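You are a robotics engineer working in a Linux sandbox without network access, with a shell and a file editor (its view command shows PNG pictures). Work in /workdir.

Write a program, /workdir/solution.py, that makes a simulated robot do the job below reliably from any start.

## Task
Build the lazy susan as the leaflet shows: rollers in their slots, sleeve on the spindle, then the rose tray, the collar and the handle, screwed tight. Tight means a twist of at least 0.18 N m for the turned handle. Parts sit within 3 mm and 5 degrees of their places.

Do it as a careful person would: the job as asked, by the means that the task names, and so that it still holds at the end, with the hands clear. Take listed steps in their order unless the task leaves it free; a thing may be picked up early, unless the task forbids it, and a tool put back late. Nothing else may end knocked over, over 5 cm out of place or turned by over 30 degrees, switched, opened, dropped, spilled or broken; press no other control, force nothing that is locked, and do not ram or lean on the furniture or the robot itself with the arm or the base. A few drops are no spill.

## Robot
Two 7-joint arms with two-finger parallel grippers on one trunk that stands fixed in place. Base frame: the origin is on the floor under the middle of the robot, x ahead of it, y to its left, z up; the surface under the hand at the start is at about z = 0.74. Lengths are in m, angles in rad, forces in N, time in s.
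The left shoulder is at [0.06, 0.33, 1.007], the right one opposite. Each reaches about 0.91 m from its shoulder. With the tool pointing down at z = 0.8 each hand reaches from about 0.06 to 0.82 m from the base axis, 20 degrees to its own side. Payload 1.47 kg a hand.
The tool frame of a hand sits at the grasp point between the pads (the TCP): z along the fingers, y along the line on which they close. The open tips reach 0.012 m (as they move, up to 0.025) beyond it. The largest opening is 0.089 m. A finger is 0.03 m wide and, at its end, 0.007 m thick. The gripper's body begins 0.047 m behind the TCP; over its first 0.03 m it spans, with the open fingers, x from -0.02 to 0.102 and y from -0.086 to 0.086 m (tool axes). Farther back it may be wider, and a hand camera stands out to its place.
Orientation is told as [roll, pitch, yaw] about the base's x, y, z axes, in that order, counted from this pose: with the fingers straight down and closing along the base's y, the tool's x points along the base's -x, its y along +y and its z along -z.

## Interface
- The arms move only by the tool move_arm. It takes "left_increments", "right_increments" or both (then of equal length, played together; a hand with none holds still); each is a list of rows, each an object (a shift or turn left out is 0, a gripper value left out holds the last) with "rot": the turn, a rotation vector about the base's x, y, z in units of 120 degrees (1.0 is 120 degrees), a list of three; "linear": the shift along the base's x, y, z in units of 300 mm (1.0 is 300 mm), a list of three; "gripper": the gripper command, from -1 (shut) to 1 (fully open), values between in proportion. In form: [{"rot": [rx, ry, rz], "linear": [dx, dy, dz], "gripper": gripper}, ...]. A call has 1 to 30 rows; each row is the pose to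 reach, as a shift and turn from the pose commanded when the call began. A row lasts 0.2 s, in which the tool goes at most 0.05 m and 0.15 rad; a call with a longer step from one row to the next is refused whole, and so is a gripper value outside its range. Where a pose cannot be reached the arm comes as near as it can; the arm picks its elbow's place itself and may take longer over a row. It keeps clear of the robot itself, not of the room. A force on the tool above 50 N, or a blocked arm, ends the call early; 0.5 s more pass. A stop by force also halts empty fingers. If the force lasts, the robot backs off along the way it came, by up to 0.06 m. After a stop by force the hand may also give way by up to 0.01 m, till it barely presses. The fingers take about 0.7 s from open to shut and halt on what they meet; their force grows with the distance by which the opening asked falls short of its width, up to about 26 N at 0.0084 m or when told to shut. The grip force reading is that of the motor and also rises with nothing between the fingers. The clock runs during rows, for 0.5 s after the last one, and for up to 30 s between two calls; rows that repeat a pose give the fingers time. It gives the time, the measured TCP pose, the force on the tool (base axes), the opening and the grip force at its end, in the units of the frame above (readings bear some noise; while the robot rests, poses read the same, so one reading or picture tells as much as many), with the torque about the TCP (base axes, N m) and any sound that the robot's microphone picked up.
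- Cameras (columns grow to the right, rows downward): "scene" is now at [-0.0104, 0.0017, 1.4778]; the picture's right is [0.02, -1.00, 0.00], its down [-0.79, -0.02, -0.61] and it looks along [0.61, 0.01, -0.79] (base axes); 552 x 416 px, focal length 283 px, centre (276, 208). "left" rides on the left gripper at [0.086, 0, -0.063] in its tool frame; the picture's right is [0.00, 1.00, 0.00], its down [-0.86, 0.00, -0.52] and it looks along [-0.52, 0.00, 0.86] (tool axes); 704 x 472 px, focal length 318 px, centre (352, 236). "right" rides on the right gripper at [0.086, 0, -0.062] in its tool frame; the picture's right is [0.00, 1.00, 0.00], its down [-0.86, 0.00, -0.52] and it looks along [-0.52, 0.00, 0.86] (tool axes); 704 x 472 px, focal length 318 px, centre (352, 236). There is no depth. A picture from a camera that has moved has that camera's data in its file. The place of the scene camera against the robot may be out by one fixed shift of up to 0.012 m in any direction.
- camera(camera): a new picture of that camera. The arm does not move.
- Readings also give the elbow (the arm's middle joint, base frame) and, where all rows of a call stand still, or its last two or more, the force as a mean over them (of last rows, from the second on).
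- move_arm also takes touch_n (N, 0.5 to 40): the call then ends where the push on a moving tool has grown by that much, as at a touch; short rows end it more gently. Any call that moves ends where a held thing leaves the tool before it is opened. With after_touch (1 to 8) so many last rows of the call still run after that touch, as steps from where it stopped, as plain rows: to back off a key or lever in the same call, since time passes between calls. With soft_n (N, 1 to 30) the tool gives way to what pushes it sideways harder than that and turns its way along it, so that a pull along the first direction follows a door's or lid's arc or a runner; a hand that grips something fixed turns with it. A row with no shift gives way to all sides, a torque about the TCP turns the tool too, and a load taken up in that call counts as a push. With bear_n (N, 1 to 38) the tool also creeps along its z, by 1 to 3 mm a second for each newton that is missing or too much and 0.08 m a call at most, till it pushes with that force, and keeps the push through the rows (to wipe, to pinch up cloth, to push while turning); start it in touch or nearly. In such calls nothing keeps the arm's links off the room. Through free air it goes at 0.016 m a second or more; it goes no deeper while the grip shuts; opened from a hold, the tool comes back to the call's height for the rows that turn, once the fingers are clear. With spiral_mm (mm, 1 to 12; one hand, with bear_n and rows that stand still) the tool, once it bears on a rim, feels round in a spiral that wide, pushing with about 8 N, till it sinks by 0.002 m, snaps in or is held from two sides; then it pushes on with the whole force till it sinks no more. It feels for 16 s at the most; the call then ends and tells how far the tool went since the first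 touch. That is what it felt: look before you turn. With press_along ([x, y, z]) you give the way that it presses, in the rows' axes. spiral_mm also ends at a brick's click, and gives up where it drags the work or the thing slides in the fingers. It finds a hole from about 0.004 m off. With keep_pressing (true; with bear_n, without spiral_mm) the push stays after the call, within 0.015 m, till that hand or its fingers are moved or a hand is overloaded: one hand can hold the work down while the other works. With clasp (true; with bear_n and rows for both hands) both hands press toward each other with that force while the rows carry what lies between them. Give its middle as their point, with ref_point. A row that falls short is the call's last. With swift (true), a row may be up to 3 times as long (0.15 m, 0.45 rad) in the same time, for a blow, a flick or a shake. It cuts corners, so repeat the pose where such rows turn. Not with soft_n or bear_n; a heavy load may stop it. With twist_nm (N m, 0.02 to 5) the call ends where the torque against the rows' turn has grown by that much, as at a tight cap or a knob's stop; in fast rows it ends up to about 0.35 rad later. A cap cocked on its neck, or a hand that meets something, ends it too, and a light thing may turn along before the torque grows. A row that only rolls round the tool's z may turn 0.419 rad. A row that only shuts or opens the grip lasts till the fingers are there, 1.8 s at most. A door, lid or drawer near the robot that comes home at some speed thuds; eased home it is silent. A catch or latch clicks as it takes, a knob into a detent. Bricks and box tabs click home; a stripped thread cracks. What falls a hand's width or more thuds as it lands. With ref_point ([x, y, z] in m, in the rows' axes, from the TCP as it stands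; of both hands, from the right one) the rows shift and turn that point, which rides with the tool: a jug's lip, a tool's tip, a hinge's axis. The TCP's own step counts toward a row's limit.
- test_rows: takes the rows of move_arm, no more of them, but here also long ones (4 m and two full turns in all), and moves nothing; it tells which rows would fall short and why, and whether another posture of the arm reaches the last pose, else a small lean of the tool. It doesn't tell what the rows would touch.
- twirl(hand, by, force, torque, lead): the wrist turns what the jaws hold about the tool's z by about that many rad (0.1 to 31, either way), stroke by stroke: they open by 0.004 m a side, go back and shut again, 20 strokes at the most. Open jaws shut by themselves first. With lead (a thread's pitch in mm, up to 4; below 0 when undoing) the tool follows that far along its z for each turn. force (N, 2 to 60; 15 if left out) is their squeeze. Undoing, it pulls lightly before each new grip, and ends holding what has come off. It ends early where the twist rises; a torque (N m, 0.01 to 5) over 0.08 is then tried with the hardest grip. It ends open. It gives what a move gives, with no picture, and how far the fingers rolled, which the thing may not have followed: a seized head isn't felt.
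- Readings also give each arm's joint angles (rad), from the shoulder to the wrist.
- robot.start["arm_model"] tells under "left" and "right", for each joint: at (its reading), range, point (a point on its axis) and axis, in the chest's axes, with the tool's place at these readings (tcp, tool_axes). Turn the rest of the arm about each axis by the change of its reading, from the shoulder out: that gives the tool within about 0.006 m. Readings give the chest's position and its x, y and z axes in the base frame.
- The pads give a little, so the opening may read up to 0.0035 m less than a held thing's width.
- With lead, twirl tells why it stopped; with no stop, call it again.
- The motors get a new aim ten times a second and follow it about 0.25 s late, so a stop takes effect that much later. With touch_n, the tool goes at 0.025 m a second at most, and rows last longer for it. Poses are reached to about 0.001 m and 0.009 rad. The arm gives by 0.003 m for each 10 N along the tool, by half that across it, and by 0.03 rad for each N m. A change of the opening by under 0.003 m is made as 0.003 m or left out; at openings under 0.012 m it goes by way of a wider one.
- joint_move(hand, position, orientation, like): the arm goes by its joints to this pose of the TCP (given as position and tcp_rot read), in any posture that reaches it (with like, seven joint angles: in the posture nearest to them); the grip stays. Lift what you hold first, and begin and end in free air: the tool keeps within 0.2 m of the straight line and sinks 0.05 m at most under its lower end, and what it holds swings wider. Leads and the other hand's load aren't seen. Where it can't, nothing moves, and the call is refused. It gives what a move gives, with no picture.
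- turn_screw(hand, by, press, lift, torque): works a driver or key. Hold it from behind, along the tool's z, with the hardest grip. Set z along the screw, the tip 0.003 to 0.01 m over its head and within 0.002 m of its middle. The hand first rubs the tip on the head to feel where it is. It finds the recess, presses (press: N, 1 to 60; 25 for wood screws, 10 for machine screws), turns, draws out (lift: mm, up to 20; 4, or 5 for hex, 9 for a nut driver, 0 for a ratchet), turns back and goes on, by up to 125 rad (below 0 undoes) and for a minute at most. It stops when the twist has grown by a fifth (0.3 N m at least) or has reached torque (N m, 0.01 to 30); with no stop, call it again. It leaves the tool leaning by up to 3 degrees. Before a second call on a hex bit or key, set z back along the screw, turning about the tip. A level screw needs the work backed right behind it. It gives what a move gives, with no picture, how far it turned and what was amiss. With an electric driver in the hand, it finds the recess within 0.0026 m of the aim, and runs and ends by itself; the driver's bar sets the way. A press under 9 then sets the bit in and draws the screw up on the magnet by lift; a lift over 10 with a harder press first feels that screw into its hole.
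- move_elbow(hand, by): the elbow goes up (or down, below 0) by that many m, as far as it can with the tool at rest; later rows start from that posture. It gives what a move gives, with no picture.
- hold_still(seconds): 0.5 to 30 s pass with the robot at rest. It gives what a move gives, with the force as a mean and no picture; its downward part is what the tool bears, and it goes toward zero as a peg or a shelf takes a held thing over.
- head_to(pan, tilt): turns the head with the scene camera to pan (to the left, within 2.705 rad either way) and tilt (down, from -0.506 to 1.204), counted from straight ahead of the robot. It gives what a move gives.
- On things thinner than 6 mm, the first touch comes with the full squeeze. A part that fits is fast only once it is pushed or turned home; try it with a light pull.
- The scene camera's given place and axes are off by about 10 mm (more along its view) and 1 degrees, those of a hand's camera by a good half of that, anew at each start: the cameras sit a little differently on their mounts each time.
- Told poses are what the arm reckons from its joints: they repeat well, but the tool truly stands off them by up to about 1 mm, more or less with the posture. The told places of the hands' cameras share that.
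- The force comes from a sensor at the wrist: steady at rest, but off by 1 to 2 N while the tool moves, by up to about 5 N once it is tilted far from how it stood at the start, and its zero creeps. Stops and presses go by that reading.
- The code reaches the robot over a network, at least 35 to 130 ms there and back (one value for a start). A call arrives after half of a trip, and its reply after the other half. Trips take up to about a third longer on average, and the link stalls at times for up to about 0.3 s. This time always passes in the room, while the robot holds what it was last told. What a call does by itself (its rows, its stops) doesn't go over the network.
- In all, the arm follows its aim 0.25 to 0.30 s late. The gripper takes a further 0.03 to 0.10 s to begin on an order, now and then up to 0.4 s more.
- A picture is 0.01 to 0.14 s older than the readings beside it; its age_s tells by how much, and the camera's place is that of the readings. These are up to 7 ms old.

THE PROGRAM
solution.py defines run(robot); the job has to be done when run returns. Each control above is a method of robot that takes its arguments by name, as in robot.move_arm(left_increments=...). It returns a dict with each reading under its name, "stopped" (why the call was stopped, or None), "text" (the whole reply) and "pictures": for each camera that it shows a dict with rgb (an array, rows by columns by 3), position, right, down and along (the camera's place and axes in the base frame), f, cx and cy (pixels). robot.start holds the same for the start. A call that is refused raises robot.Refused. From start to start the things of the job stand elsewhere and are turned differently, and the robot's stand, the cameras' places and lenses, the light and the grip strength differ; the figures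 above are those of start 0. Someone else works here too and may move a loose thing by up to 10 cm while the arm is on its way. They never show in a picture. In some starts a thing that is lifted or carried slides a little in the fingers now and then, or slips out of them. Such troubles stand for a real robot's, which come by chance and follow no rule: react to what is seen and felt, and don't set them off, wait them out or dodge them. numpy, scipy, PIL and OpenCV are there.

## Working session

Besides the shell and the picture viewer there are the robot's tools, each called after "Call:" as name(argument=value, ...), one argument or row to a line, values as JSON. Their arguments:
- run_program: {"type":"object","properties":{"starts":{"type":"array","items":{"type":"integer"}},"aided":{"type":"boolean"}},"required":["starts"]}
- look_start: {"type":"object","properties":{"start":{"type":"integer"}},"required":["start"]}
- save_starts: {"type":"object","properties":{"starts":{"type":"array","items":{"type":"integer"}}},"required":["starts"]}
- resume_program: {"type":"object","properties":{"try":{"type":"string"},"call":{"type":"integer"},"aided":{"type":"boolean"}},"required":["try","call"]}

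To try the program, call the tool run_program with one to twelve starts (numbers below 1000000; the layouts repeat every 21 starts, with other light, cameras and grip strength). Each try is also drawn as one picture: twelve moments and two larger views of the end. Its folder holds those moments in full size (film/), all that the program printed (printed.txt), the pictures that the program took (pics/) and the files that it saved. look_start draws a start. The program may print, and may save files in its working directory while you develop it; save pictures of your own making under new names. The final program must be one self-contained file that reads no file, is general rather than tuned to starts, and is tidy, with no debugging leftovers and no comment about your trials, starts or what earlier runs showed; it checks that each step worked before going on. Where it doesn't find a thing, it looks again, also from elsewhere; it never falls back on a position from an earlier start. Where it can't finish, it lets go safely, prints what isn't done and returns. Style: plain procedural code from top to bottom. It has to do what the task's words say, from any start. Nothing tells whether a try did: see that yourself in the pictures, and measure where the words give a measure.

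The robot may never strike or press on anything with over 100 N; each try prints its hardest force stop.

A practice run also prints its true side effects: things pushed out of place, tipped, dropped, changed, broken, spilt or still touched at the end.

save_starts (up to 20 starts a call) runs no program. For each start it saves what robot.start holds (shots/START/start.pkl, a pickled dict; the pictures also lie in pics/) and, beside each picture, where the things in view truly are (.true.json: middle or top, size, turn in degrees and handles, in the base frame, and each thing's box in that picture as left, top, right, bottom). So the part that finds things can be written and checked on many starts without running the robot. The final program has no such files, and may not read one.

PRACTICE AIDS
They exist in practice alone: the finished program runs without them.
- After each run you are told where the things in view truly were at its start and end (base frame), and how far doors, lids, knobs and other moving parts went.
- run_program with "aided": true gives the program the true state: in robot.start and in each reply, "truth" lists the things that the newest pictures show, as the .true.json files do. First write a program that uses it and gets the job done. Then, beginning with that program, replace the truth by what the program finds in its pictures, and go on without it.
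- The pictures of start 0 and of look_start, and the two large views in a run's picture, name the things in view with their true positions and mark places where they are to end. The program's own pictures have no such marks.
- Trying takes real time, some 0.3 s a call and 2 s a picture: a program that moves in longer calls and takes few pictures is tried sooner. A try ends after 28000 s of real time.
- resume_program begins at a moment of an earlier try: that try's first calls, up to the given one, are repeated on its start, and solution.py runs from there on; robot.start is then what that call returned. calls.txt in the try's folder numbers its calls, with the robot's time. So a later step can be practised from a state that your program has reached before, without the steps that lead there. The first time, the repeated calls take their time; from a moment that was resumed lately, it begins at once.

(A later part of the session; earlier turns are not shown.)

Call:
run_program(
  starts=[1,4,6,8,13,14,16,19],
  aided=true,
)

```text
start 1: the program ran to its end; ended at 116 s after 90 calls; force stops 0; side effects: none; picture: runs/005_start1/film.png
truly, at the start (base frame, m): round green base middle [0.573, 0.099, 0.794], turned -90.0 degrees; black roller middle [0.523, -0.101, 0.765], turned 180.0 degrees; black roller middle [0.588, -0.101, 0.765], turned 180.0 degrees; black roller middle [0.653, -0.101, 0.765], turned 180.0 degrees; brass sleeve middle [0.742, 0.009, 0.772], turned -11.0 degrees; rose tray middle [0.589, 0.385, 0.765], turned -133.0 degrees; brass collar middle [0.545, -0.05, 0.75], turned -2.0 degrees; turned handle middle [0.547, -0.296, 0.76], turned -37.0 degrees; lazy susan project board middle [0.608, 0.099, 0.754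], turned -90.0 degrees
truly, at the end (base frame, m): round green base middle [0.573, 0.099, 0.794], turned -90.0 degrees; black roller middle [0.523, -0.101, 0.765], turned 180.0 degrees; black roller middle [0.588, -0.101, 0.765], turned 180.0 degrees; brass sleeve middle [0.742, 0.009, 0.772], turned -11.0 degrees; rose tray middle [0.589, 0.385, 0.765], turned -133.0 degrees; brass collar middle [0.545, -0.05, 0.75], turned -2.0 degrees; turned handle middle [0.547, -0.296, 0.76], turned -37.0 degrees; lazy susan project board middle [0.608, 0.099, 0.754], turned -90.0 degrees; lazy susan leaflet middle [0.878, -0.082, 0.873], turned -91.0 degrees
]
base 80.7 [0.5179, 0.0688, 0.893] [ 0.     0.504 -0.003] F [-0.1, -1.2, -0.1] T [0.14, 0.03, 0.05] w 0.0888 0.0 q [0.48, 0.367, 0.349, 1.922, -0.827, 0.67, 1.4] E [0.1859, -0.2439, 1.263]
base 83.2 [0.5633, 0.0584, 0.8974] [-0.798  0.098  0.   ] F [0.0, -0.2, 0.1] T [0.02, 0.0, 0.0] w 0.0888 0.0 q [0.428, 0.656, 0.372, 1.365, -0.349, 1.173, 1.663] E [0.2498, -0.223, 1.2091]
base 87.6 [0.547, 0.0353, 0.913] [1.398 0.501 0.   ] F [-0.1, 0.6, 0.0] T [-0.02, -0.04, -0.09] w 0.0888 0.0 q [-0.431, 0.623, 1.108, 1.934, -0.304, 0.576, -0.674] E [0.252, -0.367, 1.231]
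base 89.8 [0.4918, 0.0163, 0.916] [0.7   0.797 0.003] F [0.1, -0.4, -0.2] T [0.09, 0.0, -0.05] w 0.0888 0.1 q [0.202, 0.131, 0.508, 2.501, 0.168, -0.278, -0.202] E [0.137, -0.2879, 1.292]
base 95.4 [0.501, 0.0767, 0.908] [ 2.997 -0.098  0.   ] F [0.0, -0.4, 0.2] T [0.06, 0.02, -0.01] w 0.0888 0.0 q [-0.096, 0.848, 1.236, 1.58, -0.922, 1.3, -1.716] E [0.295, -0.3028, 1.188]
roller 102.5 [0.4836, -0.1131, 0.8665] [0.299 0.55  0.   ] F [-0.1, -1.2, -0.3] T [0.16, -0.01, 0.04] w 0.0888 0.1 q [-1.995, 0.0, 2.358, 2.566, -0.923, 0.044, 0.977] E [0.109, -0.3108, 1.2999]
roller 104.2 [0.5096, -0.1054, 0.8701] [0.297 0.249 0.002] F [0.0, -0.5, 0.3] T [0.08, 0.02, -0.01] w 0.0888 0.1 q [-1.976, -0.131, 2.45, 2.307, 0.082, 0.489, 0.124] E [0.122, -0.271, 1.292]
sleeve 106.4 [0.7025, -0.0033, 0.873] [0.301 0.553 0.003] F [0.2, -0.7, -0.2] T [0.11, 0.03, 0.01] w 0.0888 0.0 q [-2.279, -0.702, 2.702, 1.625, 0.387, 0.342, -0.038] E [0.2238, -0.1732, 1.2]
sleeve 108.0 [0.7286, 0.0048, 0.8768] [ 0.301  0.25  -0.002] F [0.0, -0.5, 0.2] T [0.08, 0.02, -0.01] w 0.0888 0.0 q [-2.403, -0.984, 2.628, 0.981, 0.44, 1.021, -0.002] E [0.2768, -0.168, 1.1311]
collar 110.3 [0.5044, -0.0624, 0.8507] [0.303 0.548 0.002] F [0.3, -1.2, -0.2] T [0.17, 0.05, 0.05] w 0.0888 0.1 q [-1.63, -0.262, 2.269, 2.477, 0.339, -0.019, 0.066] E [0.1071, -0.2239, 1.281]
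collar 111.9 [0.5319, -0.0541, 0.8554] [ 0.299  0.251 -0.005] F [0.1, -0.4, 0.3] T [0.07, 0.04, -0.01] w 0.0888 0.0 q [-1.833, -0.36, 2.361, 2.133, 0.351, 0.529, 0.01] E [0.1311, -0.206, 1.268]
handle 114.3 [0.5066, -0.3082, 0.8605] [ 0.304  0.55  -0.002] F [-0.1, -1.3, 0.1] T [0.18, 0.02, 0.04] w 0.0888 0.0 q [-1.941, 0.202, 1.908, 2.735, -0.061, -0.044, -0.318] E [0.091, -0.387, 1.2969]
handle 116.0 [0.5341, -0.2995, 0.8654] [ 0.296  0.251 -0.   ] F [0.2, -0.6, 0.2] T [0.09, 0.04, -0.01] w 0.0888 0.0 q [-1.766, -0.141, 1.826, 2.395, 0.403, 0.497, -0.552] E [0.12, -0.2871, 1.2951]

start 4: the program ran to its end; ended at 120 s after 90 calls; force stops 0; side effects: none; picture: runs/005_start4/film.png
truly, at the start (base frame, m): round green base middle [0.573, 0.11, 0.794], turned -89.0 degrees; black roller middle [0.528, -0.091, 0.765], turned -179.0 degrees; black roller middle [0.593, -0.09, 0.765], turned -179.0 degrees; black roller middle [0.658, -0.089, 0.765], turned -179.0 degrees; brass sleeve middle [0.726, -0.062, 0.772], turned 80.0 degrees; rose tray middle [0.556, 0.358, 0.765], turned 6.0 degrees; brass collar middle [0.591, -0.185, 0.75], turned -104.0 degrees; turned handle middle [0.528, -0.289, 0.76], turned -125.0 degrees; lazy susan project board middle [0.608, 0.11, 0.754], turned -89.0 degrees
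truly, at the end (base frame, m): round green base middle [0.573, 0.11, 0.794], turned -89.0 degrees; black roller middle [0.528, -0.091, 0.765], turned -179.0 degrees; black roller middle [0.593, -0.09, 0.765], turned -179.0 degrees; black roller middle [0.658, -0.089, 0.765], turned -179.0 degrees; brass sleeve middle [0.726, -0.062, 0.772], turned 80.0 degrees; rose tray middle [0.556, 0.358, 0.765], turned 6.0 degrees; brass collar middle [0.591, -0.185, 0.75], turned -104.0 degrees; turned handle middle [0.528, -0.289, 0.76], turned -125.0 degrees; lazy susan project board middle [0.608, 0.11, 0.754], turned -89.0 degrees; lazy susan leaflet middle [0.88, -0.089, 0.873], turned -92.0 degrees
0.5172, 0.0808, 0.8934] [0.004 0.5   0.003] F [0.9, -0.4, -1.1] T [0.05, 0.04, 0.04] w 0.0888 0.2 q [0.74, 0.367, 0.077, 1.904, -0.686, 0.618, 1.318] E [0.1709, -0.2229, 1.2621]
base 87.3 [0.5641, 0.0687, 0.8969] [-0.802  0.099 -0.002] F [0.1, -0.1, 0.1] T [0.02, 0.01, 0.01] w 0.0888 0.0 q [0.644, 0.656, 0.084, 1.323, -0.164, 1.166, 1.576] E [0.234, -0.1939, 1.207]
base 91.8 [0.5467, 0.0456, 0.9133] [ 1.404  0.504 -0.003] F [0.6, 0.2, -0.4] T [0.01, 0.07, 0.05] w 0.0888 0.0 q [-0.169, 0.461, 0.82, 1.923, 0.082, 0.548, -0.927] E [0.2272, -0.3191, 1.2529]
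base 94.2 [0.4916, 0.0288, 0.9159] [0.7   0.796 0.002] F [1.3, -0.6, -1.6] T [0.17, 0.01, 0.16] w 0.0888 0.0 q [0.202, 0.168, 0.616, 2.438, 0.569, -0.278, -0.541] E [0.143, -0.2821, 1.289]
base 99.7 [0.5011, 0.087, 0.908] [ 3.001 -0.098  0.   ] F [0.1, 0.0, 0.0] T [0.0, 0.01, 0.01] w 0.0888 0.0 q [0.059, 0.693, 0.974, 1.566, -0.703, 1.182, -1.817] E [0.2668, -0.274, 1.214]
roller 106.9 [0.4882, -0.1041, 0.8665] [ 0.302  0.546 -0.005] F [0.9, -0.4, -1.1] T [0.07, 0.03, 0.07] w 0.0888 0.0 q [-1.148, -0.143, 1.677, 2.611, 0.019, -0.014, 0.248] E [0.0879, -0.265, 1.296]
roller 108.7 [0.5145, -0.0946, 0.8698] [0.299 0.255 0.002] F [0.4, -0.3, -0.4] T [0.05, 0.04, 0.02] w 0.0888 0.0 q [-1.658, -0.234, 2.145, 2.269, 0.293, 0.51, -0.014] E [0.1118, -0.2378, 1.285]
sleeve 110.8 [0.6857, -0.0747, 0.8727] [0.297 0.55  0.002] F [1.0, -0.5, -1.3] T [0.08, 0.03, 0.07] w 0.0888 0.0 q [-2.175, -0.62, 2.534, 1.817, 0.731, 0.318, -0.398] E [0.2011, -0.178, 1.221]
sleeve 112.5 [0.7127, -0.0656, 0.8769] [ 0.306  0.25  -0.002] F [0.4, -0.2, -0.4] T [0.04, 0.03, 0.02] w 0.0888 0.1 q [-2.3, -0.834, 2.468, 1.326, 0.585, 0.915, -0.215] E [0.2481, -0.17, 1.1729]
collar 114.8 [0.5506, -0.1983, 0.8517] [0.299 0.548 0.002] F [1.1, -0.5, -1.3] T [0.08, 0.04, 0.08] w 0.0888 0.1 q [-2.246, -0.169, 2.651, 2.442, 1.033, 0.014, -0.897] E [0.1389, -0.2721, 1.288]
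collar 116.5 [0.5785, -0.189, 0.8543] [ 0.301  0.251 -0.   ] F [0.5, -0.3, -0.4] T [0.04, 0.06, 0.03] w 0.0888 0.0 q [-2.046, -0.349, 2.297, 2.166, 0.515, 0.539, -0.403] E [0.1559, -0.2301, 1.2703]
handle 118.4 [0.4877, -0.3007, 0.8618] [ 0.304  0.548 -0.003] F [0.9, -0.5, -1.3] T [0.09, 0.02, 0.07] w 0.0888 0.0 q [-2.21, 0.222, 2.175, 2.798, -0.138, -0.047, -0.234] E [0.074, -0.3841, 1.2989]
handle 120.1 [0.5145, -0.2932, 0.8642] [0.297 0.251 0.004] F [0.5, -0.3, -0.5] T [0.04, 0.05, 0.02] w 0.0888 0.1 q [-2.143, 0.038, 2.208, 2.478, 0.068, 0.445, -0.293] E [0.1059, -0.3359, 1.301]

start 6: the program ran to its end; ended at 125 s after 90 calls; force stops 0; side effects: none; picture: runs/005_start6/film.png
truly, at the start (base frame, m): round green base middle [0.576, 0.143, 0.794], turned -89.0 degrees; black roller middle [0.529, -0.057, 0.765], turned -179.0 degrees; black roller middle [0.594, -0.057, 0.765], turned -179.0 degrees; black roller middle [0.659, -0.056, 0.765], turned -179.0 degrees; brass sleeve middle [0.725, -0.087, 0.772], turned 14.0 degrees; rose tray middle [0.54, 0.419, 0.765], turned -167.0 degrees; brass collar middle [0.497, -0.008, 0.75], turned 157.0 degrees; turned handle middle [0.591, -0.207, 0.777], turned 91.0 degrees; lazy susan project board middle [0.611, 0.144, 0.754], turned -89.0 degrees
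truly, at the end (base frame, m): round green base middle [0.576, 0.143, 0.794], turned -89.0 degrees; black roller middle [0.529, -0.057, 0.765], turned -179.0 degrees; black roller middle [0.594, -0.057, 0.765], turned -179.0 degrees; black roller middle [0.659, -0.056, 0.765], turned -179.0 degrees; brass sleeve middle [0.725, -0.087, 0.772], turned 14.0 degrees; rose tray middle [0.54, 0.419, 0.765], turned -167.0 degrees; brass collar middle [0.497, -0.008, 0.75], turned 157.0 degrees; turned handle middle [0.591, -0.207, 0.777], turned 91.0 degrees; lazy susan project board middle [0.611, 0.144, 0.754], turned -89.0 degrees; lazy susan leaflet middle [0.881, -0.019, 0.873], turned -90.0 degrees
 0.113, 0.8935] [-0.002  0.499  0.005] F [0.1, -0.2, -0.1] T [0.0, 0.03, -0.02] w 0.0888 0.0 q [0.724, 0.449, 0.145, 1.78, -0.705, 0.691, 1.349] E [0.1851, -0.2089, 1.2479]
base 90.1 [0.5669, 0.1024, 0.8969] [-0.803  0.098 -0.01 ] F [0.3, -0.2, -0.2] T [0.02, 0.05, -0.01] w 0.0888 0.2 q [0.653, 0.778, 0.145, 1.121, -0.209, 1.264, 1.625] E [0.248, -0.176, 1.1789]
base 94.7 [0.5501, 0.0786, 0.9139] [1.4   0.499 0.003] F [-0.4, -0.1, -0.2] T [0.01, -0.05, -0.02] w 0.0888 0.1 q [-0.162, 0.585, 0.895, 1.824, -0.145, 0.576, -0.73] E [0.253, -0.3201, 1.2331]
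base 97.1 [0.4939, 0.0612, 0.9157] [0.7   0.8   0.002] F [-0.2, -0.2, -0.8] T [0.04, -0.06, -0.03] w 0.0888 0.0 q [0.808, 0.199, -0.023, 2.388, 0.229, -0.248, -0.159] E [0.1359, -0.2519, 1.284]
base 102.8 [0.504, 0.1203, 0.908] [ 3.001 -0.098 -0.004] F [0.2, -0.6, 0.0] T [0.08, 0.04, 0.01] w 0.0888 0.1 q [0.138, 0.819, 1.023, 1.415, -0.801, 1.274, -1.768] E [0.2839, -0.2539, 1.1871]
roller 110.1 [0.489, -0.0691, 0.8654] [0.302 0.552 0.002] F [-0.3, -0.2, -0.5] T [0.02, -0.05, -0.02] w 0.0888 0.0 q [-1.325, -0.204, 1.941, 2.545, 0.143, 0.002, 0.229] E [0.0891, -0.243, 1.2899]
roller 111.9 [0.516, -0.0607, 0.8696] [0.297 0.246 0.003] F [0.2, -0.3, 0.0] T [0.03, 0.03, 0.0] w 0.0888 0.0 q [-1.695, -0.298, 2.229, 2.189, 0.326, 0.55, 0.024] E [0.1162, -0.2188, 1.278]
sleeve 114.1 [0.6847, -0.1003, 0.8734] [ 0.301  0.55  -0.005] F [-0.1, -0.5, 0.3] T [0.03, 0.04, 0.0] w 0.0888 0.1 q [-2.224, -0.578, 2.56, 1.864, 0.728, 0.295, -0.447] E [0.2022, -0.1908, 1.2279]
sleeve 116.1 [0.7118, -0.0908, 0.8765] [0.302 0.25  0.005] F [0.2, -0.3, -0.3] T [0.04, 0.02, 0.0] w 0.0888 0.1 q [-2.327, -0.792, 2.484, 1.391, 0.578, 0.887, -0.257] E [0.246, -0.1791, 1.183]
collar 118.8 [0.4572, -0.0202, 0.8527] [0.297 0.552 0.002] F [0.2, -0.1, 0.2] T [-0.01, 0.04, -0.01] w 0.0888 0.1 q [-1.19, -0.337, 1.99, 2.508, 0.424, 0.021, 0.176] E [0.0611, -0.2039, 1.276]
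collar 120.5 [0.4833, -0.0122, 0.8538] [ 0.299  0.248 -0.002] F [0.3, -0.1, 0.1] T [0.0, 0.07, -0.01] w 0.0888 0.2 q [-1.518, -0.382, 2.171, 2.185, 0.419, 0.539, 0.086] E [0.0961, -0.1911, 1.2681]
handle 122.9 [0.5515, -0.2201, 0.8784] [ 0.309  0.55  -0.005] F [0.1, -0.4, 0.1] T [0.02, 0.04, 0.01] w 0.0888 0.1 q [-1.925, -0.073, 2.238, 2.498, 0.721, 0.063, -0.686] E [0.1169, -0.294, 1.297]
handle 124.7 [0.5775, -0.2103, 0.8817] [0.292 0.251 0.003] F [-0.3, -0.2, -0.1] T [0.02, -0.04, 0.0] w 0.0888 0.1 q [-1.965, -0.286, 2.166, 2.173, 0.456, 0.595, -0.394] E [0.1429, -0.244, 1.28]

start 8: the program ran to its end; ended at 120 s after 90 calls; force stops 0; side effects: none; picture: runs/005_start8/film.png
truly, at the start (base frame, m): round green base middle [0.615, 0.105, 0.794], turned -90.0 degrees; black roller middle [0.565, -0.095, 0.765], turned -180.0 degrees; black roller middle [0.63, -0.095, 0.765], turned -180.0 degrees; black roller middle [0.695, -0.095, 0.765], turned -180.0 degrees; brass sleeve middle [0.777, -0.147, 0.772], turned -14.0 degrees; rose tray middle [0.564, 0.401, 0.765], turned -168.0 degrees; brass collar middle [0.572, -0.04, 0.75], turned -41.0 degrees; turned handle middle [0.539, -0.313, 0.755], turned -62.0 degrees; lazy susan project board middle [0.65, 0.105, 0.754], turned -90.0 degrees
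truly, at the end (base frame, m): round green base middle [0.615, 0.105, 0.794], turned -90.0 degrees; black roller middle [0.565, -0.095, 0.765], turned -180.0 degrees; black roller middle [0.63, -0.095, 0.765], turned -180.0 degrees; black roller middle [0.695, -0.095, 0.765], turned -180.0 degrees; brass sleeve middle [0.777, -0.147, 0.772], turned -14.0 degrees; rose tray middle [0.564, 0.401, 0.765], turned -168.0 degrees; brass collar middle [0.572, -0.04, 0.75], turned -41.0 degrees; turned handle middle [0.539, -0.313, 0.755], turned -62.0 degrees; lazy susan project board middle [0.65, 0.105, 0.754], turned -90.0 degrees
[0.5593, 0.0757, 0.8929] [-0.     0.499 -0.005] F [0.2, 0.1, 0.2] T [-0.02, 0.05, -0.01] w 0.0888 0.0 q [0.665, 0.449, 0.103, 1.789, -0.674, 0.639, 1.246] E [0.1939, -0.218, 1.2479]
base 85.5 [0.6054, 0.0636, 0.8973] [-0.802  0.106  0.005] F [0.0, 0.3, 0.0] T [-0.05, 0.02, -0.01] w 0.0888 0.1 q [0.597, 0.78, 0.105, 1.119, -0.19, 1.236, 1.532] E [0.2581, -0.1891, 1.178]
base 90.0 [0.5893, 0.041, 0.9133] [ 1.402  0.492 -0.002] F [0.0, 0.3, 0.0] T [-0.04, 0.01, -0.01] w 0.0888 0.1 q [-0.204, 0.62, 0.866, 1.749, -0.122, 0.642, -0.833] E [0.2618, -0.3309, 1.226]
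base 92.3 [0.5333, 0.0228, 0.9164] [ 0.702  0.805 -0.   ] F [-0.2, 0.4, 0.1] T [-0.07, -0.01, -0.06] w 0.0888 0.0 q [0.223, 0.234, 0.461, 2.365, 0.213, -0.243, -0.3] E [0.1652, -0.2819, 1.281]
base 97.8 [0.5436, 0.0825, 0.9074] [ 3.    -0.099  0.002] F [0.1, 0.2, 0.1] T [-0.03, 0.05, -0.01] w 0.0888 0.1 q [0.079, 0.801, 0.976, 1.407, -0.768, 1.253, -1.873] E [0.2869, -0.268, 1.19]
roller 105.3 [0.5256, -0.1073, 0.8664] [0.301 0.548 0.005] F [0.1, 0.1, 0.2] T [-0.04, 0.03, -0.02] w 0.0888 0.1 q [-0.251, 0.143, 0.599, 2.416, -0.979, 0.105, 0.972] E [0.149, -0.322, 1.291]
roller 107.0 [0.551, -0.0994, 0.8696] [ 0.3    0.253 -0.007] F [0.0, 0.2, 0.1] T [-0.05, 0.01, -0.02] w 0.0888 0.1 q [-0.342, 0.314, 0.812, 2.135, -0.492, 0.585, 0.504] E [0.191, -0.3361, 1.2741]
sleeve 109.1 [0.7373, -0.1591, 0.8734] [0.297 0.548 0.   ] F [0.1, 0.2, 0.1] T [-0.04, 0.03, -0.03] w 0.0888 0.0 q [-0.257, 0.668, 0.557, 1.71, -0.709, 0.361, 0.414] E [0.277, -0.3577, 1.2089]
sleeve 110.8 [0.7632, -0.1514, 0.8765] [0.306 0.253 0.004] F [0.1, 0.3, 0.0] T [-0.05, 0.02, -0.02] w 0.0888 0.0 q [-0.126, 0.897, 0.609, 1.185, -0.548, 0.955, 0.195] E [0.3181, -0.332, 1.156]
collar 113.3 [0.5321, -0.0525, 0.8515] [0.297 0.545 0.003] F [0.1, 0.3, 0.1] T [-0.05, 0.03, -0.03] w 0.0888 0.1 q [0.073, 0.257, 0.393, 2.276, -1.105, 0.182, 1.182] E [0.18, -0.3011, 1.2781]
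collar 115.1 [0.5595, -0.0439, 0.8549] [ 0.299  0.253 -0.003] F [0.2, 0.2, 0.1] T [-0.05, 0.03, -0.02] w 0.0888 0.0 q [-0.106, 0.433, 0.681, 2.0, -0.571, 0.616, 0.637] E [0.2221, -0.314, 1.2559]
handle 117.8 [0.4981, -0.325, 0.8563] [ 0.302  0.548 -0.   ] F [0.2, 0.3, 0.2] T [-0.07, 0.04, -0.03] w 0.0888 0.0 q [-0.6, -0.094, 0.717, 2.625, 1.297, 0.155, -1.422] E [0.089, -0.3079, 1.302]
handle 119.5 [0.5262, -0.3179, 0.8593] [ 0.3    0.253 -0.005] F [0.0, 0.3, 0.1] T [-0.06, 0.02, -0.02] w 0.0888 0.1 q [-0.794, 0.026, 0.806, 2.445, 0.115, 0.435, -0.387] E [0.118, -0.3351, 1.2992]

start 13: the program ran to its end; ended at 120 s after 90 calls; force stops 0; side effects: none; picture: runs/005_start13/film.png
truly, at the start (base frame, m): round green base middle [0.599, 0.104, 0.794], turned 52.0 degrees; black roller middle [0.522, -0.057, 0.765], turned 180.0 degrees; black roller middle [0.587, -0.057, 0.765], turned 180.0 degrees; black roller middle [0.652, -0.057, 0.765], turned 180.0 degrees; brass sleeve middle [0.683, -0.136, 0.772], turned -73.0 degrees; rose tray middle [0.545, 0.438, 0.765], turned -69.0 degrees; brass collar middle [0.531, -0.152, 0.75], turned 90.0 degrees; turned handle middle [0.581, -0.207, 0.777], turned 90.0 degrees; lazy susan project board middle [0.607, 0.143, 0.754], turned -90.0 degrees
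truly, at the end (base frame, m): round green base middle [0.599, 0.104, 0.794], turned 52.0 degrees; black roller middle [0.522, -0.057, 0.765], turned 180.0 degrees; black roller middle [0.587, -0.057, 0.765], turned 180.0 degrees; black roller middle [0.652, -0.057, 0.765], turned 180.0 degrees; brass sleeve middle [0.683, -0.136, 0.772], turned -73.0 degrees; rose tray middle [0.545, 0.438, 0.765], turned -69.0 degrees; brass collar middle [0.531, -0.152, 0.75], turned 90.0 degrees; turned handle middle [0.581, -0.207, 0.777], turned 90.0 degrees; lazy susan project board middle [0.607, 0.143, 0.754], turned -90.0 degrees; lazy susan leaflet middle [0.884, -0.029, 0.873], turned -91.0 degrees
] [-0.002  0.503  0.   ] F [-0.4, 1.2, -1.0] T [-0.17, -0.12, -0.11] w 0.0888 0.0 q [0.559, 0.419, 0.239, 1.838, -0.763, 0.656, 1.323] E [0.1938, -0.232, 1.2539]
base 87.5 [0.5896, 0.0629, 0.8969] [-0.799  0.099 -0.002] F [0.2, 0.6, -0.3] T [-0.09, 0.02, 0.0] w 0.0888 0.1 q [0.501, 0.742, 0.269, 1.204, -0.298, 1.223, 1.602] E [0.2601, -0.205, 1.1891]
base 91.9 [0.5726, 0.0402, 0.9135] [1.402 0.505 0.002] F [-0.5, -1.6, -0.4] T [0.3, -0.08, -0.04] w 0.0888 0.0 q [-0.339, 0.66, 1.023, 1.82, -0.269, 0.618, -0.726] E [0.2651, -0.355, 1.222]
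base 94.2 [0.5177, 0.0221, 0.9164] [0.698 0.796 0.005] F [-0.8, -0.2, -1.7] T [0.17, -0.22, -0.07] w 0.0888 0.1 q [0.297, 0.188, 0.37, 2.416, 0.066, -0.246, -0.14] E [0.1528, -0.2822, 1.2859]
base 99.7 [0.5272, 0.0814, 0.907] [ 2.999 -0.1   -0.005] F [0.1, 0.3, 0.1] T [-0.05, 0.0, -0.01] w 0.0888 0.0 q [-0.017, 0.845, 1.129, 1.478, -0.874, 1.283, -1.791] E [0.2952, -0.2869, 1.185]
roller 107.2 [0.483, -0.0697, 0.8667] [0.295 0.55  0.   ] F [-0.6, 0.4, -0.8] T [-0.03, -0.15, -0.08] w 0.0888 0.1 q [-2.096, -0.063, 2.573, 2.492, -0.874, 0.087, 1.045] E [0.1161, -0.2899, 1.297]
roller 108.9 [0.5082, -0.0616, 0.8696] [0.304 0.248 0.001] F [-0.2, 0.0, -0.4] T [0.0, -0.06, -0.02] w 0.0888 0.0 q [-2.07, -0.187, 2.62, 2.225, 0.061, 0.513, 0.215] E [0.13, -0.2551, 1.286]
sleeve 111.0 [0.6431, -0.1481, 0.8732] [ 0.296  0.552 -0.002] F [-0.5, 0.3, -0.7] T [-0.01, -0.14, -0.05] w 0.0888 0.1 q [-2.457, -0.361, 2.796, 2.124, 0.49, 0.14, -0.367] E [0.187, -0.2488, 1.264]
sleeve 112.7 [0.6696, -0.1401, 0.8768] [0.301 0.255 0.004] F [0.0, 0.2, -0.3] T [-0.02, -0.04, 0.0] w 0.0888 0.1 q [-2.398, -0.546, 2.625, 1.721, 0.4, 0.712, -0.251] E [0.2179, -0.2199, 1.234]
collar 115.1 [0.4908, -0.1641, 0.8506] [ 0.304  0.547 -0.004] F [-0.5, 0.7, -0.9] T [-0.06, -0.16, -0.09] w 0.0888 0.0 q [-1.398, -0.045, 1.684, 2.681, -0.452, -0.101, 0.459] E [0.1081, -0.3021, 1.2989]
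collar 116.8 [0.5178, -0.1564, 0.8553] [0.299 0.25  0.   ] F [-0.4, -0.3, -0.7] T [0.03, -0.1, -0.03] w 0.0888 0.0 q [-1.747, -0.185, 2.126, 2.361, 0.304, 0.449, -0.15] E [0.1181, -0.2581, 1.2899]
handle 118.5 [0.5411, -0.2193, 0.8786] [0.299 0.545 0.002] F [-0.4, 0.0, -1.3] T [0.03, -0.17, -0.05] w 0.0888 0.0 q [-1.817, -0.017, 2.11, 2.555, 0.496, 0.037, -0.492] E [0.1121, -0.31, 1.2989]
handle 120.2 [0.5673, -0.2111, 0.8811] [ 0.301  0.255 -0.   ] F [-0.4, 0.4, -0.4] T [-0.05, -0.09, -0.04] w 0.0888 0.0 q [-1.927, -0.244, 2.14, 2.218, 0.414, 0.567, -0.374] E [0.1359, -0.253, 1.284]

start 14: the program ran to its end; ended at 121 s after 90 calls; force stops 0; side effects: none; picture: runs/005_start14/film.png
truly, at the start (base frame, m): round green base middle [0.574, 0.111, 0.794], turned 10.0 degrees; black roller middle [0.516, -0.038, 0.765], turned -179.0 degrees; black roller middle [0.581, -0.036, 0.765], turned -179.0 degrees; black roller middle [0.646, -0.035, 0.765], turned -179.0 degrees; brass sleeve middle [0.725, 0.053, 0.772], turned -60.0 degrees; rose tray middle [0.509, 0.462, 0.765], turned 3.0 degrees; brass collar middle [0.538, -0.09, 0.75], turned -44.0 degrees; turned handle middle [0.538, -0.237, 0.762], turned -164.0 degrees; lazy susan project board middle [0.596, 0.164, 0.754], turned -89.0 degrees
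truly, at the end (base frame, m): round green base middle [0.574, 0.111, 0.794], turned 10.0 degrees; black roller middle [0.516, -0.038, 0.765], turned -179.0 degrees; black roller middle [0.581, -0.036, 0.765], turned -179.0 degrees; brass sleeve middle [0.725, 0.053, 0.772], turned -60.0 degrees; rose tray middle [0.509, 0.462, 0.765], turned 3.0 degrees; brass collar middle [0.538, -0.09, 0.75], turned -44.0 degrees; turned handle middle [0.538, -0.237, 0.762], turned -164.0 degrees; lazy susan project board middle [0.596, 0.164, 0.754], turned -89.0 degrees; lazy susan leaflet middle [0.872, -0.01, 0.873], turned -90.0 degrees
5178, 0.081, 0.8936] [-0.005  0.503  0.   ] F [-0.3, -0.1, 0.0] T [0.0, -0.07, 0.0] w 0.0889 0.2 q [0.489, 0.396, 0.365, 1.881, -0.831, 0.695, 1.412] E [0.191, -0.2392, 1.2577]
base 87.7 [0.5646, 0.0694, 0.8971] [-0.798  0.103  0.   ] F [0.1, 0.3, -0.4] T [-0.07, 0.0, -0.01] w 0.0889 0.0 q [0.443, 0.689, 0.382, 1.312, -0.37, 1.196, 1.682] E [0.2541, -0.2161, 1.202]
base 92.2 [0.5478, 0.0474, 0.9133] [1.396 0.499 0.   ] F [-0.4, 0.1, 1.1] T [-0.08, -0.05, -0.04] w 0.0889 0.1 q [-0.4, 0.658, 1.11, 1.899, -0.363, 0.59, -0.616] E [0.2598, -0.364, 1.225]
base 94.5 [0.4929, 0.0289, 0.916] [ 0.707  0.796 -0.003] F [-0.9, 0.4, 1.0] T [-0.12, -0.04, -0.11] w 0.0889 0.0 q [0.511, 0.14, 0.206, 2.47, 0.115, -0.264, -0.126] E [0.1351, -0.276, 1.29]
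base 100.2 [0.5022, 0.0884, 0.9079] [ 3.    -0.098  0.002] F [0.2, 0.0, -0.2] T [-0.01, 0.02, -0.01] w 0.0889 0.1 q [-0.051, 0.876, 1.23, 1.529, -0.939, 1.326, -1.712] E [0.2989, -0.293, 1.1809]
roller 107.3 [0.4764, -0.0502, 0.8665] [0.306 0.55  0.   ] F [-0.4, 0.2, 0.3] T [-0.04, -0.04, -0.03] w 0.0889 0.0 q [-1.674, -0.103, 2.21, 2.491, -0.73, 0.075, 0.969] E [0.1079, -0.2733, 1.2949]
roller 109.0 [0.5025, -0.0419, 0.8699] [0.301 0.248 0.   ] F [-0.2, 0.1, 0.0] T [-0.03, -0.05, -0.01] w 0.0889 0.1 q [-1.969, -0.213, 2.557, 2.201, 0.084, 0.527, 0.244] E [0.127, -0.2451, 1.2841]
sleeve 111.3 [0.6851, 0.0403, 0.8724] [0.295 0.553 0.003] F [-0.1, -0.1, 0.5] T [0.0, 0.01, 0.0] w 0.0889 0.1 q [-2.238, -0.716, 2.723, 1.592, 0.255, 0.358, 0.141] E [0.2179, -0.1642, 1.1961]
sleeve 113.0 [0.7114, 0.0487, 0.8776] [0.299 0.25  0.   ] F [0.2, 0.0, -0.3] T [0.0, 0.0, 0.01] w 0.0889 0.0 q [-2.372, -1.016, 2.662, 0.906, 0.396, 1.051, 0.094] E [0.273, -0.157, 1.1219]
collar 115.5 [0.4981, -0.1022, 0.851] [ 0.306  0.546 -0.003] F [-0.1, 0.2, 0.5] T [-0.04, 0.01, -0.02] w 0.0889 0.0 q [-1.585, -0.182, 2.162, 2.571, 0.325, -0.056, -0.007] E [0.1051, -0.2489, 1.29]
collar 117.2 [0.5244, -0.0946, 0.8549] [0.299 0.253 0.005] F [-0.3, 0.4, -0.1] T [-0.06, -0.07, -0.02] w 0.0889 0.0 q [-1.765, -0.297, 2.244, 2.239, 0.384, 0.492, -0.087] E [0.1231, -0.2231, 1.2779]
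handle 119.1 [0.4984, -0.2488, 0.8632] [ 0.3    0.552 -0.003] F [-0.1, 0.2, 0.7] T [-0.06, 0.04, -0.01] w 0.0889 0.1 q [-2.004, 0.14, 2.026, 2.719, -0.606, -0.054, 0.305] E [0.095, -0.366, 1.2999]
handle 120.9 [0.5248, -0.2414, 0.8669] [0.299 0.248 0.002] F [0.0, -0.1, 0.2] T [0.01, -0.01, 0.0] w 0.0889 0.0 q [-1.203, 0.117, 1.374, 2.414, -0.178, 0.464, 0.005] E [0.124, -0.3532, 1.297]

start 16: the program ran to its end; ended at 115 s after 90 calls; force stops 0; side effects: none; picture: runs/005_start16/film.png
truly, at the start (base frame, m): round green base middle [0.567, 0.049, 0.794], turned 93.0 degrees; black roller middle [0.517, -0.093, 0.765], turned -180.0 degrees; black roller middle [0.582, -0.092, 0.765], turned -180.0 degrees; black roller middle [0.647, -0.092, 0.765], turned -180.0 degrees; brass sleeve middle [0.679, -0.28, 0.772], turned -158.0 degrees; rose tray middle [0.577, 0.396, 0.765], turned -92.0 degrees; brass collar middle [0.569, -0.162, 0.75], turned -80.0 degrees; turned handle middle [0.555, -0.263, 0.764], turned 14.0 degrees; lazy susan project board middle [0.601, 0.108, 0.754], turned -90.0 degrees
truly, at the end (base frame, m): round green base middle [0.567, 0.049, 0.794], turned 93.0 degrees; black roller middle [0.517, -0.093, 0.765], turned -180.0 degrees; black roller middle [0.582, -0.092, 0.765], turned -180.0 degrees; black roller middle [0.647, -0.092, 0.765], turned -180.0 degrees; brass sleeve middle [0.679, -0.28, 0.772], turned -158.0 degrees; rose tray middle [0.577, 0.396, 0.765], turned -92.0 degrees; brass collar middle [0.569, -0.162, 0.75], turned -80.0 degrees; turned handle middle [0.555, -0.263, 0.764], turned 14.0 degrees; lazy susan project board middle [0.601, 0.108, 0.754], turned -90.0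 degrees; lazy susan leaflet middle [0.88, -0.09, 0.873], turned -90.0 degrees
[ 0.001  0.501 -0.004] F [-0.1, -0.2, -0.2] T [0.04, -0.03, 0.02] w 0.0888 0.0 q [0.524, 0.234, 0.211, 2.098, -0.761, 0.555, 1.325] E [0.1571, -0.262, 1.2799]
base 83.4 [0.558, 0.0085, 0.8966] [-0.803  0.1    0.005] F [-0.1, -0.3, -0.3] T [0.05, -0.02, 0.01] w 0.0888 0.1 q [0.464, 0.499, 0.206, 1.587, -0.225, 1.058, 1.557] E [0.221, -0.2371, 1.2399]
base 87.8 [0.5413, -0.0154, 0.9137] [1.397 0.503 0.   ] F [0.0, -0.1, -0.2] T [0.04, 0.0, 0.01] w 0.0888 0.0 q [-0.377, 0.356, 0.913, 2.054, 0.223, 0.565, -1.107] E [0.1978, -0.3399, 1.27]
base 90.0 [0.4848, -0.033, 0.9155] [ 0.709  0.793 -0.005] F [-0.1, -0.1, -0.5] T [0.06, -0.04, 0.0] w 0.0888 0.1 q [-0.719, 0.358, 1.569, 2.492, 1.077, -0.401, -1.211] E [0.172, -0.3582, 1.2811]
base 95.4 [0.4952, 0.0264, 0.9079] [ 2.999 -0.094  0.002] F [-0.2, 0.0, -0.5] T [0.01, -0.05, 0.01] w 0.0888 0.1 q [-0.117, 0.513, 0.979, 1.794, -0.578, 1.061, -1.92] E [0.2331, -0.306, 1.2479]
roller 102.5 [0.4771, -0.1049, 0.8663] [0.297 0.545 0.   ] F [-0.3, -0.2, -0.2] T [0.04, -0.05, 0.0] w 0.0888 0.0 q [-0.935, -0.143, 1.473, 2.644, -0.003, -0.014, 0.281] E [0.08, -0.2691, 1.298]
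roller 104.1 [0.504, -0.098, 0.8693] [ 0.306  0.255 -0.004] F [-0.3, -0.3, -0.2] T [0.06, -0.04, 0.01] w 0.0888 0.1 q [-1.574, -0.204, 2.072, 2.311, 0.257, 0.496, 0.012] E [0.106, -0.2461, 1.2889]
sleeve 106.3 [0.6394, -0.2917, 0.8737] [0.297 0.548 0.005] F [-0.2, 0.0, -0.4] T [0.02, -0.05, -0.01] w 0.0888 0.0 q [-2.433, -0.33, 2.513, 2.157, 1.052, 0.309, -1.093] E [0.1829, -0.2659, 1.2699]
sleeve 107.9 [0.6646, -0.2845, 0.8767] [0.297 0.248 0.003] F [-0.3, -0.2, -0.1] T [0.03, -0.05, 0.01] w 0.0888 0.0 q [-2.374, -0.545, 2.33, 1.834, 0.665, 0.766, -0.668] E [0.218, -0.23, 1.2392]
collar 109.9 [0.5295, -0.1742, 0.8516] [ 0.299  0.552 -0.005] F [-0.3, -0.1, -0.3] T [0.03, -0.06, 0.0] w 0.0888 0.0 q [-2.03, -0.148, 2.515, 2.503, 0.956, -0.037, -0.747] E [0.1249, -0.2669, 1.29]
collar 111.5 [0.5561, -0.1665, 0.854] [0.301 0.246 0.003] F [-0.3, -0.1, -0.5] T [0.03, -0.06, 0.0] w 0.0888 0.1 q [-1.876, -0.333, 2.19, 2.218, 0.524, 0.531, -0.356] E [0.138, -0.224, 1.274]
handle 113.1 [0.5144, -0.2744, 0.8658] [ 0.302  0.553 -0.002] F [0.0, -0.3, -0.4] T [0.06, -0.03, 0.02] w 0.0888 0.0 q [-1.927, 0.136, 2.035, 2.704, 0.155, -0.044, -0.379] E [0.098, -0.3619, 1.2998]
handle 114.7 [0.5424, -0.2674, 0.8689] [0.3   0.251 0.   ] F [-0.3, 0.1, -0.4] T [-0.01, -0.06, -0.01] w 0.0888 0.2 q [-1.941, -0.122, 2.065, 2.36, 0.316, 0.496, -0.421] E [0.1251, -0.2901, 1.2951]

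start 19: the program ran to its end; ended at 124 s after 90 calls; force stops 0; side effects: none; picture: runs/005_start19/film.png
truly, at the start (base frame, m): round green base middle [0.629, 0.091, 0.794], turned 144.0 degrees; black roller middle [0.566, -0.081, 0.765], turned -180.0 degrees; black roller middle [0.631, -0.081, 0.765], turned -180.0 degrees; black roller middle [0.696, -0.081, 0.765], turned -180.0 degrees; brass sleeve middle [0.722, -0.236, 0.772], turned -135.0 degrees; rose tray middle [0.648, 0.377, 0.765], turned 90.0 degrees; brass collar middle [0.625, -0.138, 0.75], turned -6.0 degrees; turned handle middle [0.626, -0.231, 0.777], turned 90.0 degrees; lazy susan project board middle [0.65, 0.119, 0.754], turned -90.0 degrees
truly, at the end (base frame, m): round green base middle [0.629, 0.091, 0.794], turned 144.0 degrees; black roller middle [0.566, -0.081, 0.765], turned -180.0 degrees; black roller middle [0.631, -0.081, 0.765], turned -180.0 degrees; black roller middle [0.696, -0.081, 0.765], turned -180.0 degrees; brass sleeve middle [0.722, -0.236, 0.772], turned -135.0 degrees; rose tray middle [0.648, 0.377, 0.765], turned 90.0 degrees; brass collar middle [0.625, -0.138, 0.75], turned -6.0 degrees; turned handle middle [0.626, -0.231, 0.777], turned 90.0 degrees; lazy susan leaflet middle [0.915, -0.067, 0.873], turned -90.0 degrees; lazy susan project board middle [0.65, 0.119, 0.754], turned -90.0 degrees
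1, 1.26]
base 87.9 [0.5735, 0.061, 0.8934] [ 0.001  0.499 -0.   ] F [1.2, 0.1, 1.1] T [-0.03, 0.24, -0.01] w 0.089 0.1 q [0.445, 0.466, 0.314, 1.782, -0.787, 0.665, 1.274] E [0.2121, -0.2389, 1.246]
base 90.4 [0.6203, 0.05, 0.8973] [-0.802  0.096  0.003] F [0.0, 0.0, 0.6] T [-0.01, 0.0, 0.0] w 0.089 0.1 q [0.463, 0.819, 0.29, 1.075, -0.321, 1.269, 1.559] E [0.2762, -0.206, 1.1699]
base 95.0 [0.6029, 0.0271, 0.9136] [ 1.402  0.503 -0.007] F [0.1, 0.0, 0.7] T [-0.07, 0.01, 0.01] w 0.089 0.1 q [-0.346, 0.738, 1.028, 1.721, -0.344, 0.677, -0.724] E [0.28, -0.361, 1.2049]
base 97.3 [0.5472, 0.0086, 0.9156] [0.697 0.796 0.007] F [0.9, -0.1, 1.8] T [-0.13, 0.24, 0.08] w 0.089 0.1 q [0.119, 0.246, 0.461, 2.354, -0.106, -0.222, -0.063] E [0.1731, -0.2929, 1.28]
base 102.9 [0.5578, 0.0687, 0.9078] [ 3.004 -0.098  0.   ] F [0.3, 0.0, 0.5] T [-0.01, 0.05, 0.0] w 0.089 0.0 q [-0.016, 0.902, 1.134, 1.382, -0.911, 1.332, -1.854] E [0.3041, -0.286, 1.1711]
roller 110.4 [0.5262, -0.0934, 0.8661] [ 0.302  0.548 -0.003] F [0.9, 0.1, 1.3] T [-0.05, 0.21, 0.02] w 0.089 0.1 q [-1.887, -0.168, 2.368, 2.475, -0.087, 0.01, 0.307] E [0.121, -0.2599, 1.2901]
roller 112.2 [0.5524, -0.0854, 0.87] [0.298 0.249 0.001] F [0.2, 0.1, 0.7] T [-0.03, 0.04, 0.01] w 0.089 0.1 q [-2.204, -0.267, 2.663, 2.121, 0.15, 0.541, 0.072] E [0.1519, -0.246, 1.277]
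sleeve 114.5 [0.6823, -0.248, 0.8737] [ 0.308  0.546 -0.003] F [0.8, 0.1, 1.4] T [-0.06, 0.21, 0.02] w 0.089 0.0 q [-2.508, -0.443, 2.637, 1.995, 0.911, 0.311, -0.892] E [0.2101, -0.251, 1.2521]
sleeve 116.3 [0.7088, -0.2399, 0.8769] [ 0.294  0.255 -0.002] F [0.5, 0.0, 0.5] T [-0.01, 0.09, 0.0] w 0.089 0.1 q [-2.468, -0.656, 2.459, 1.616, 0.611, 0.81, -0.532] E [0.2458, -0.224, 1.2139]
collar 118.3 [0.5847, -0.1508, 0.8507] [ 0.306  0.546 -0.002] F [1.0, 0.1, 1.2] T [-0.06, 0.22, 0.03] w 0.089 0.0 q [-2.185, -0.307, 2.623, 2.295, 0.885, 0.063, -0.677] E [0.157, -0.2368, 1.273]
collar 120.0 [0.6112, -0.1419, 0.8548] [ 0.295  0.255 -0.   ] F [0.6, -0.2, 0.7] T [0.0, 0.1, 0.0] w 0.089 0.0 q [-2.1, -0.48, 2.382, 1.981, 0.548, 0.604, -0.335] E [0.177, -0.2021, 1.249]
handle 121.8 [0.5867, -0.2436, 0.8791] [0.304 0.546 0.003] F [1.1, -0.1, 1.3] T [-0.03, 0.23, 0.04] w 0.089 0.1 q [-2.238, -0.166, 2.471, 2.361, 0.887, 0.161, -0.881] E [0.1399, -0.2811, 1.289]
handle 123.5 [0.6129, -0.2347, 0.8817] [ 0.304  0.251 -0.001] F [0.7, 0.1, 0.6] T [-0.04, 0.11, 0.01] w 0.089 0.0 q [-2.199, -0.36, 2.321, 2.051, 0.494, 0.641, -0.483] E [0.1712, -0.242, 1.2689]
```

```bash
cd /workdir; grep -h -i "stopped\|short\|leant" runs/005_*/printed.txt | cut -c1-200 | sort | uniq -c | head; python3 -c "
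import pickle,numpy as np
from PIL import Image
L=pickle.load(open('runs/005_start6/log.pkl','rb'))
g=lambda a:Image.fromarray((255*(a/255.)**0.55).astype(np.uint8))
W=Image.new('RGB',(1500,800))
W.paste(g(L[0]['rgb']).crop((80,272,260,472)).resize((720,800),Image.BICUBIC),(0,0))
W.paste(g(L[3]['rgb']).crop((255,262,450,462)).resize((780,800),Image.BICUBIC),(720,0))
W.save('v/a.png')
"
```

```text
(no output)
```

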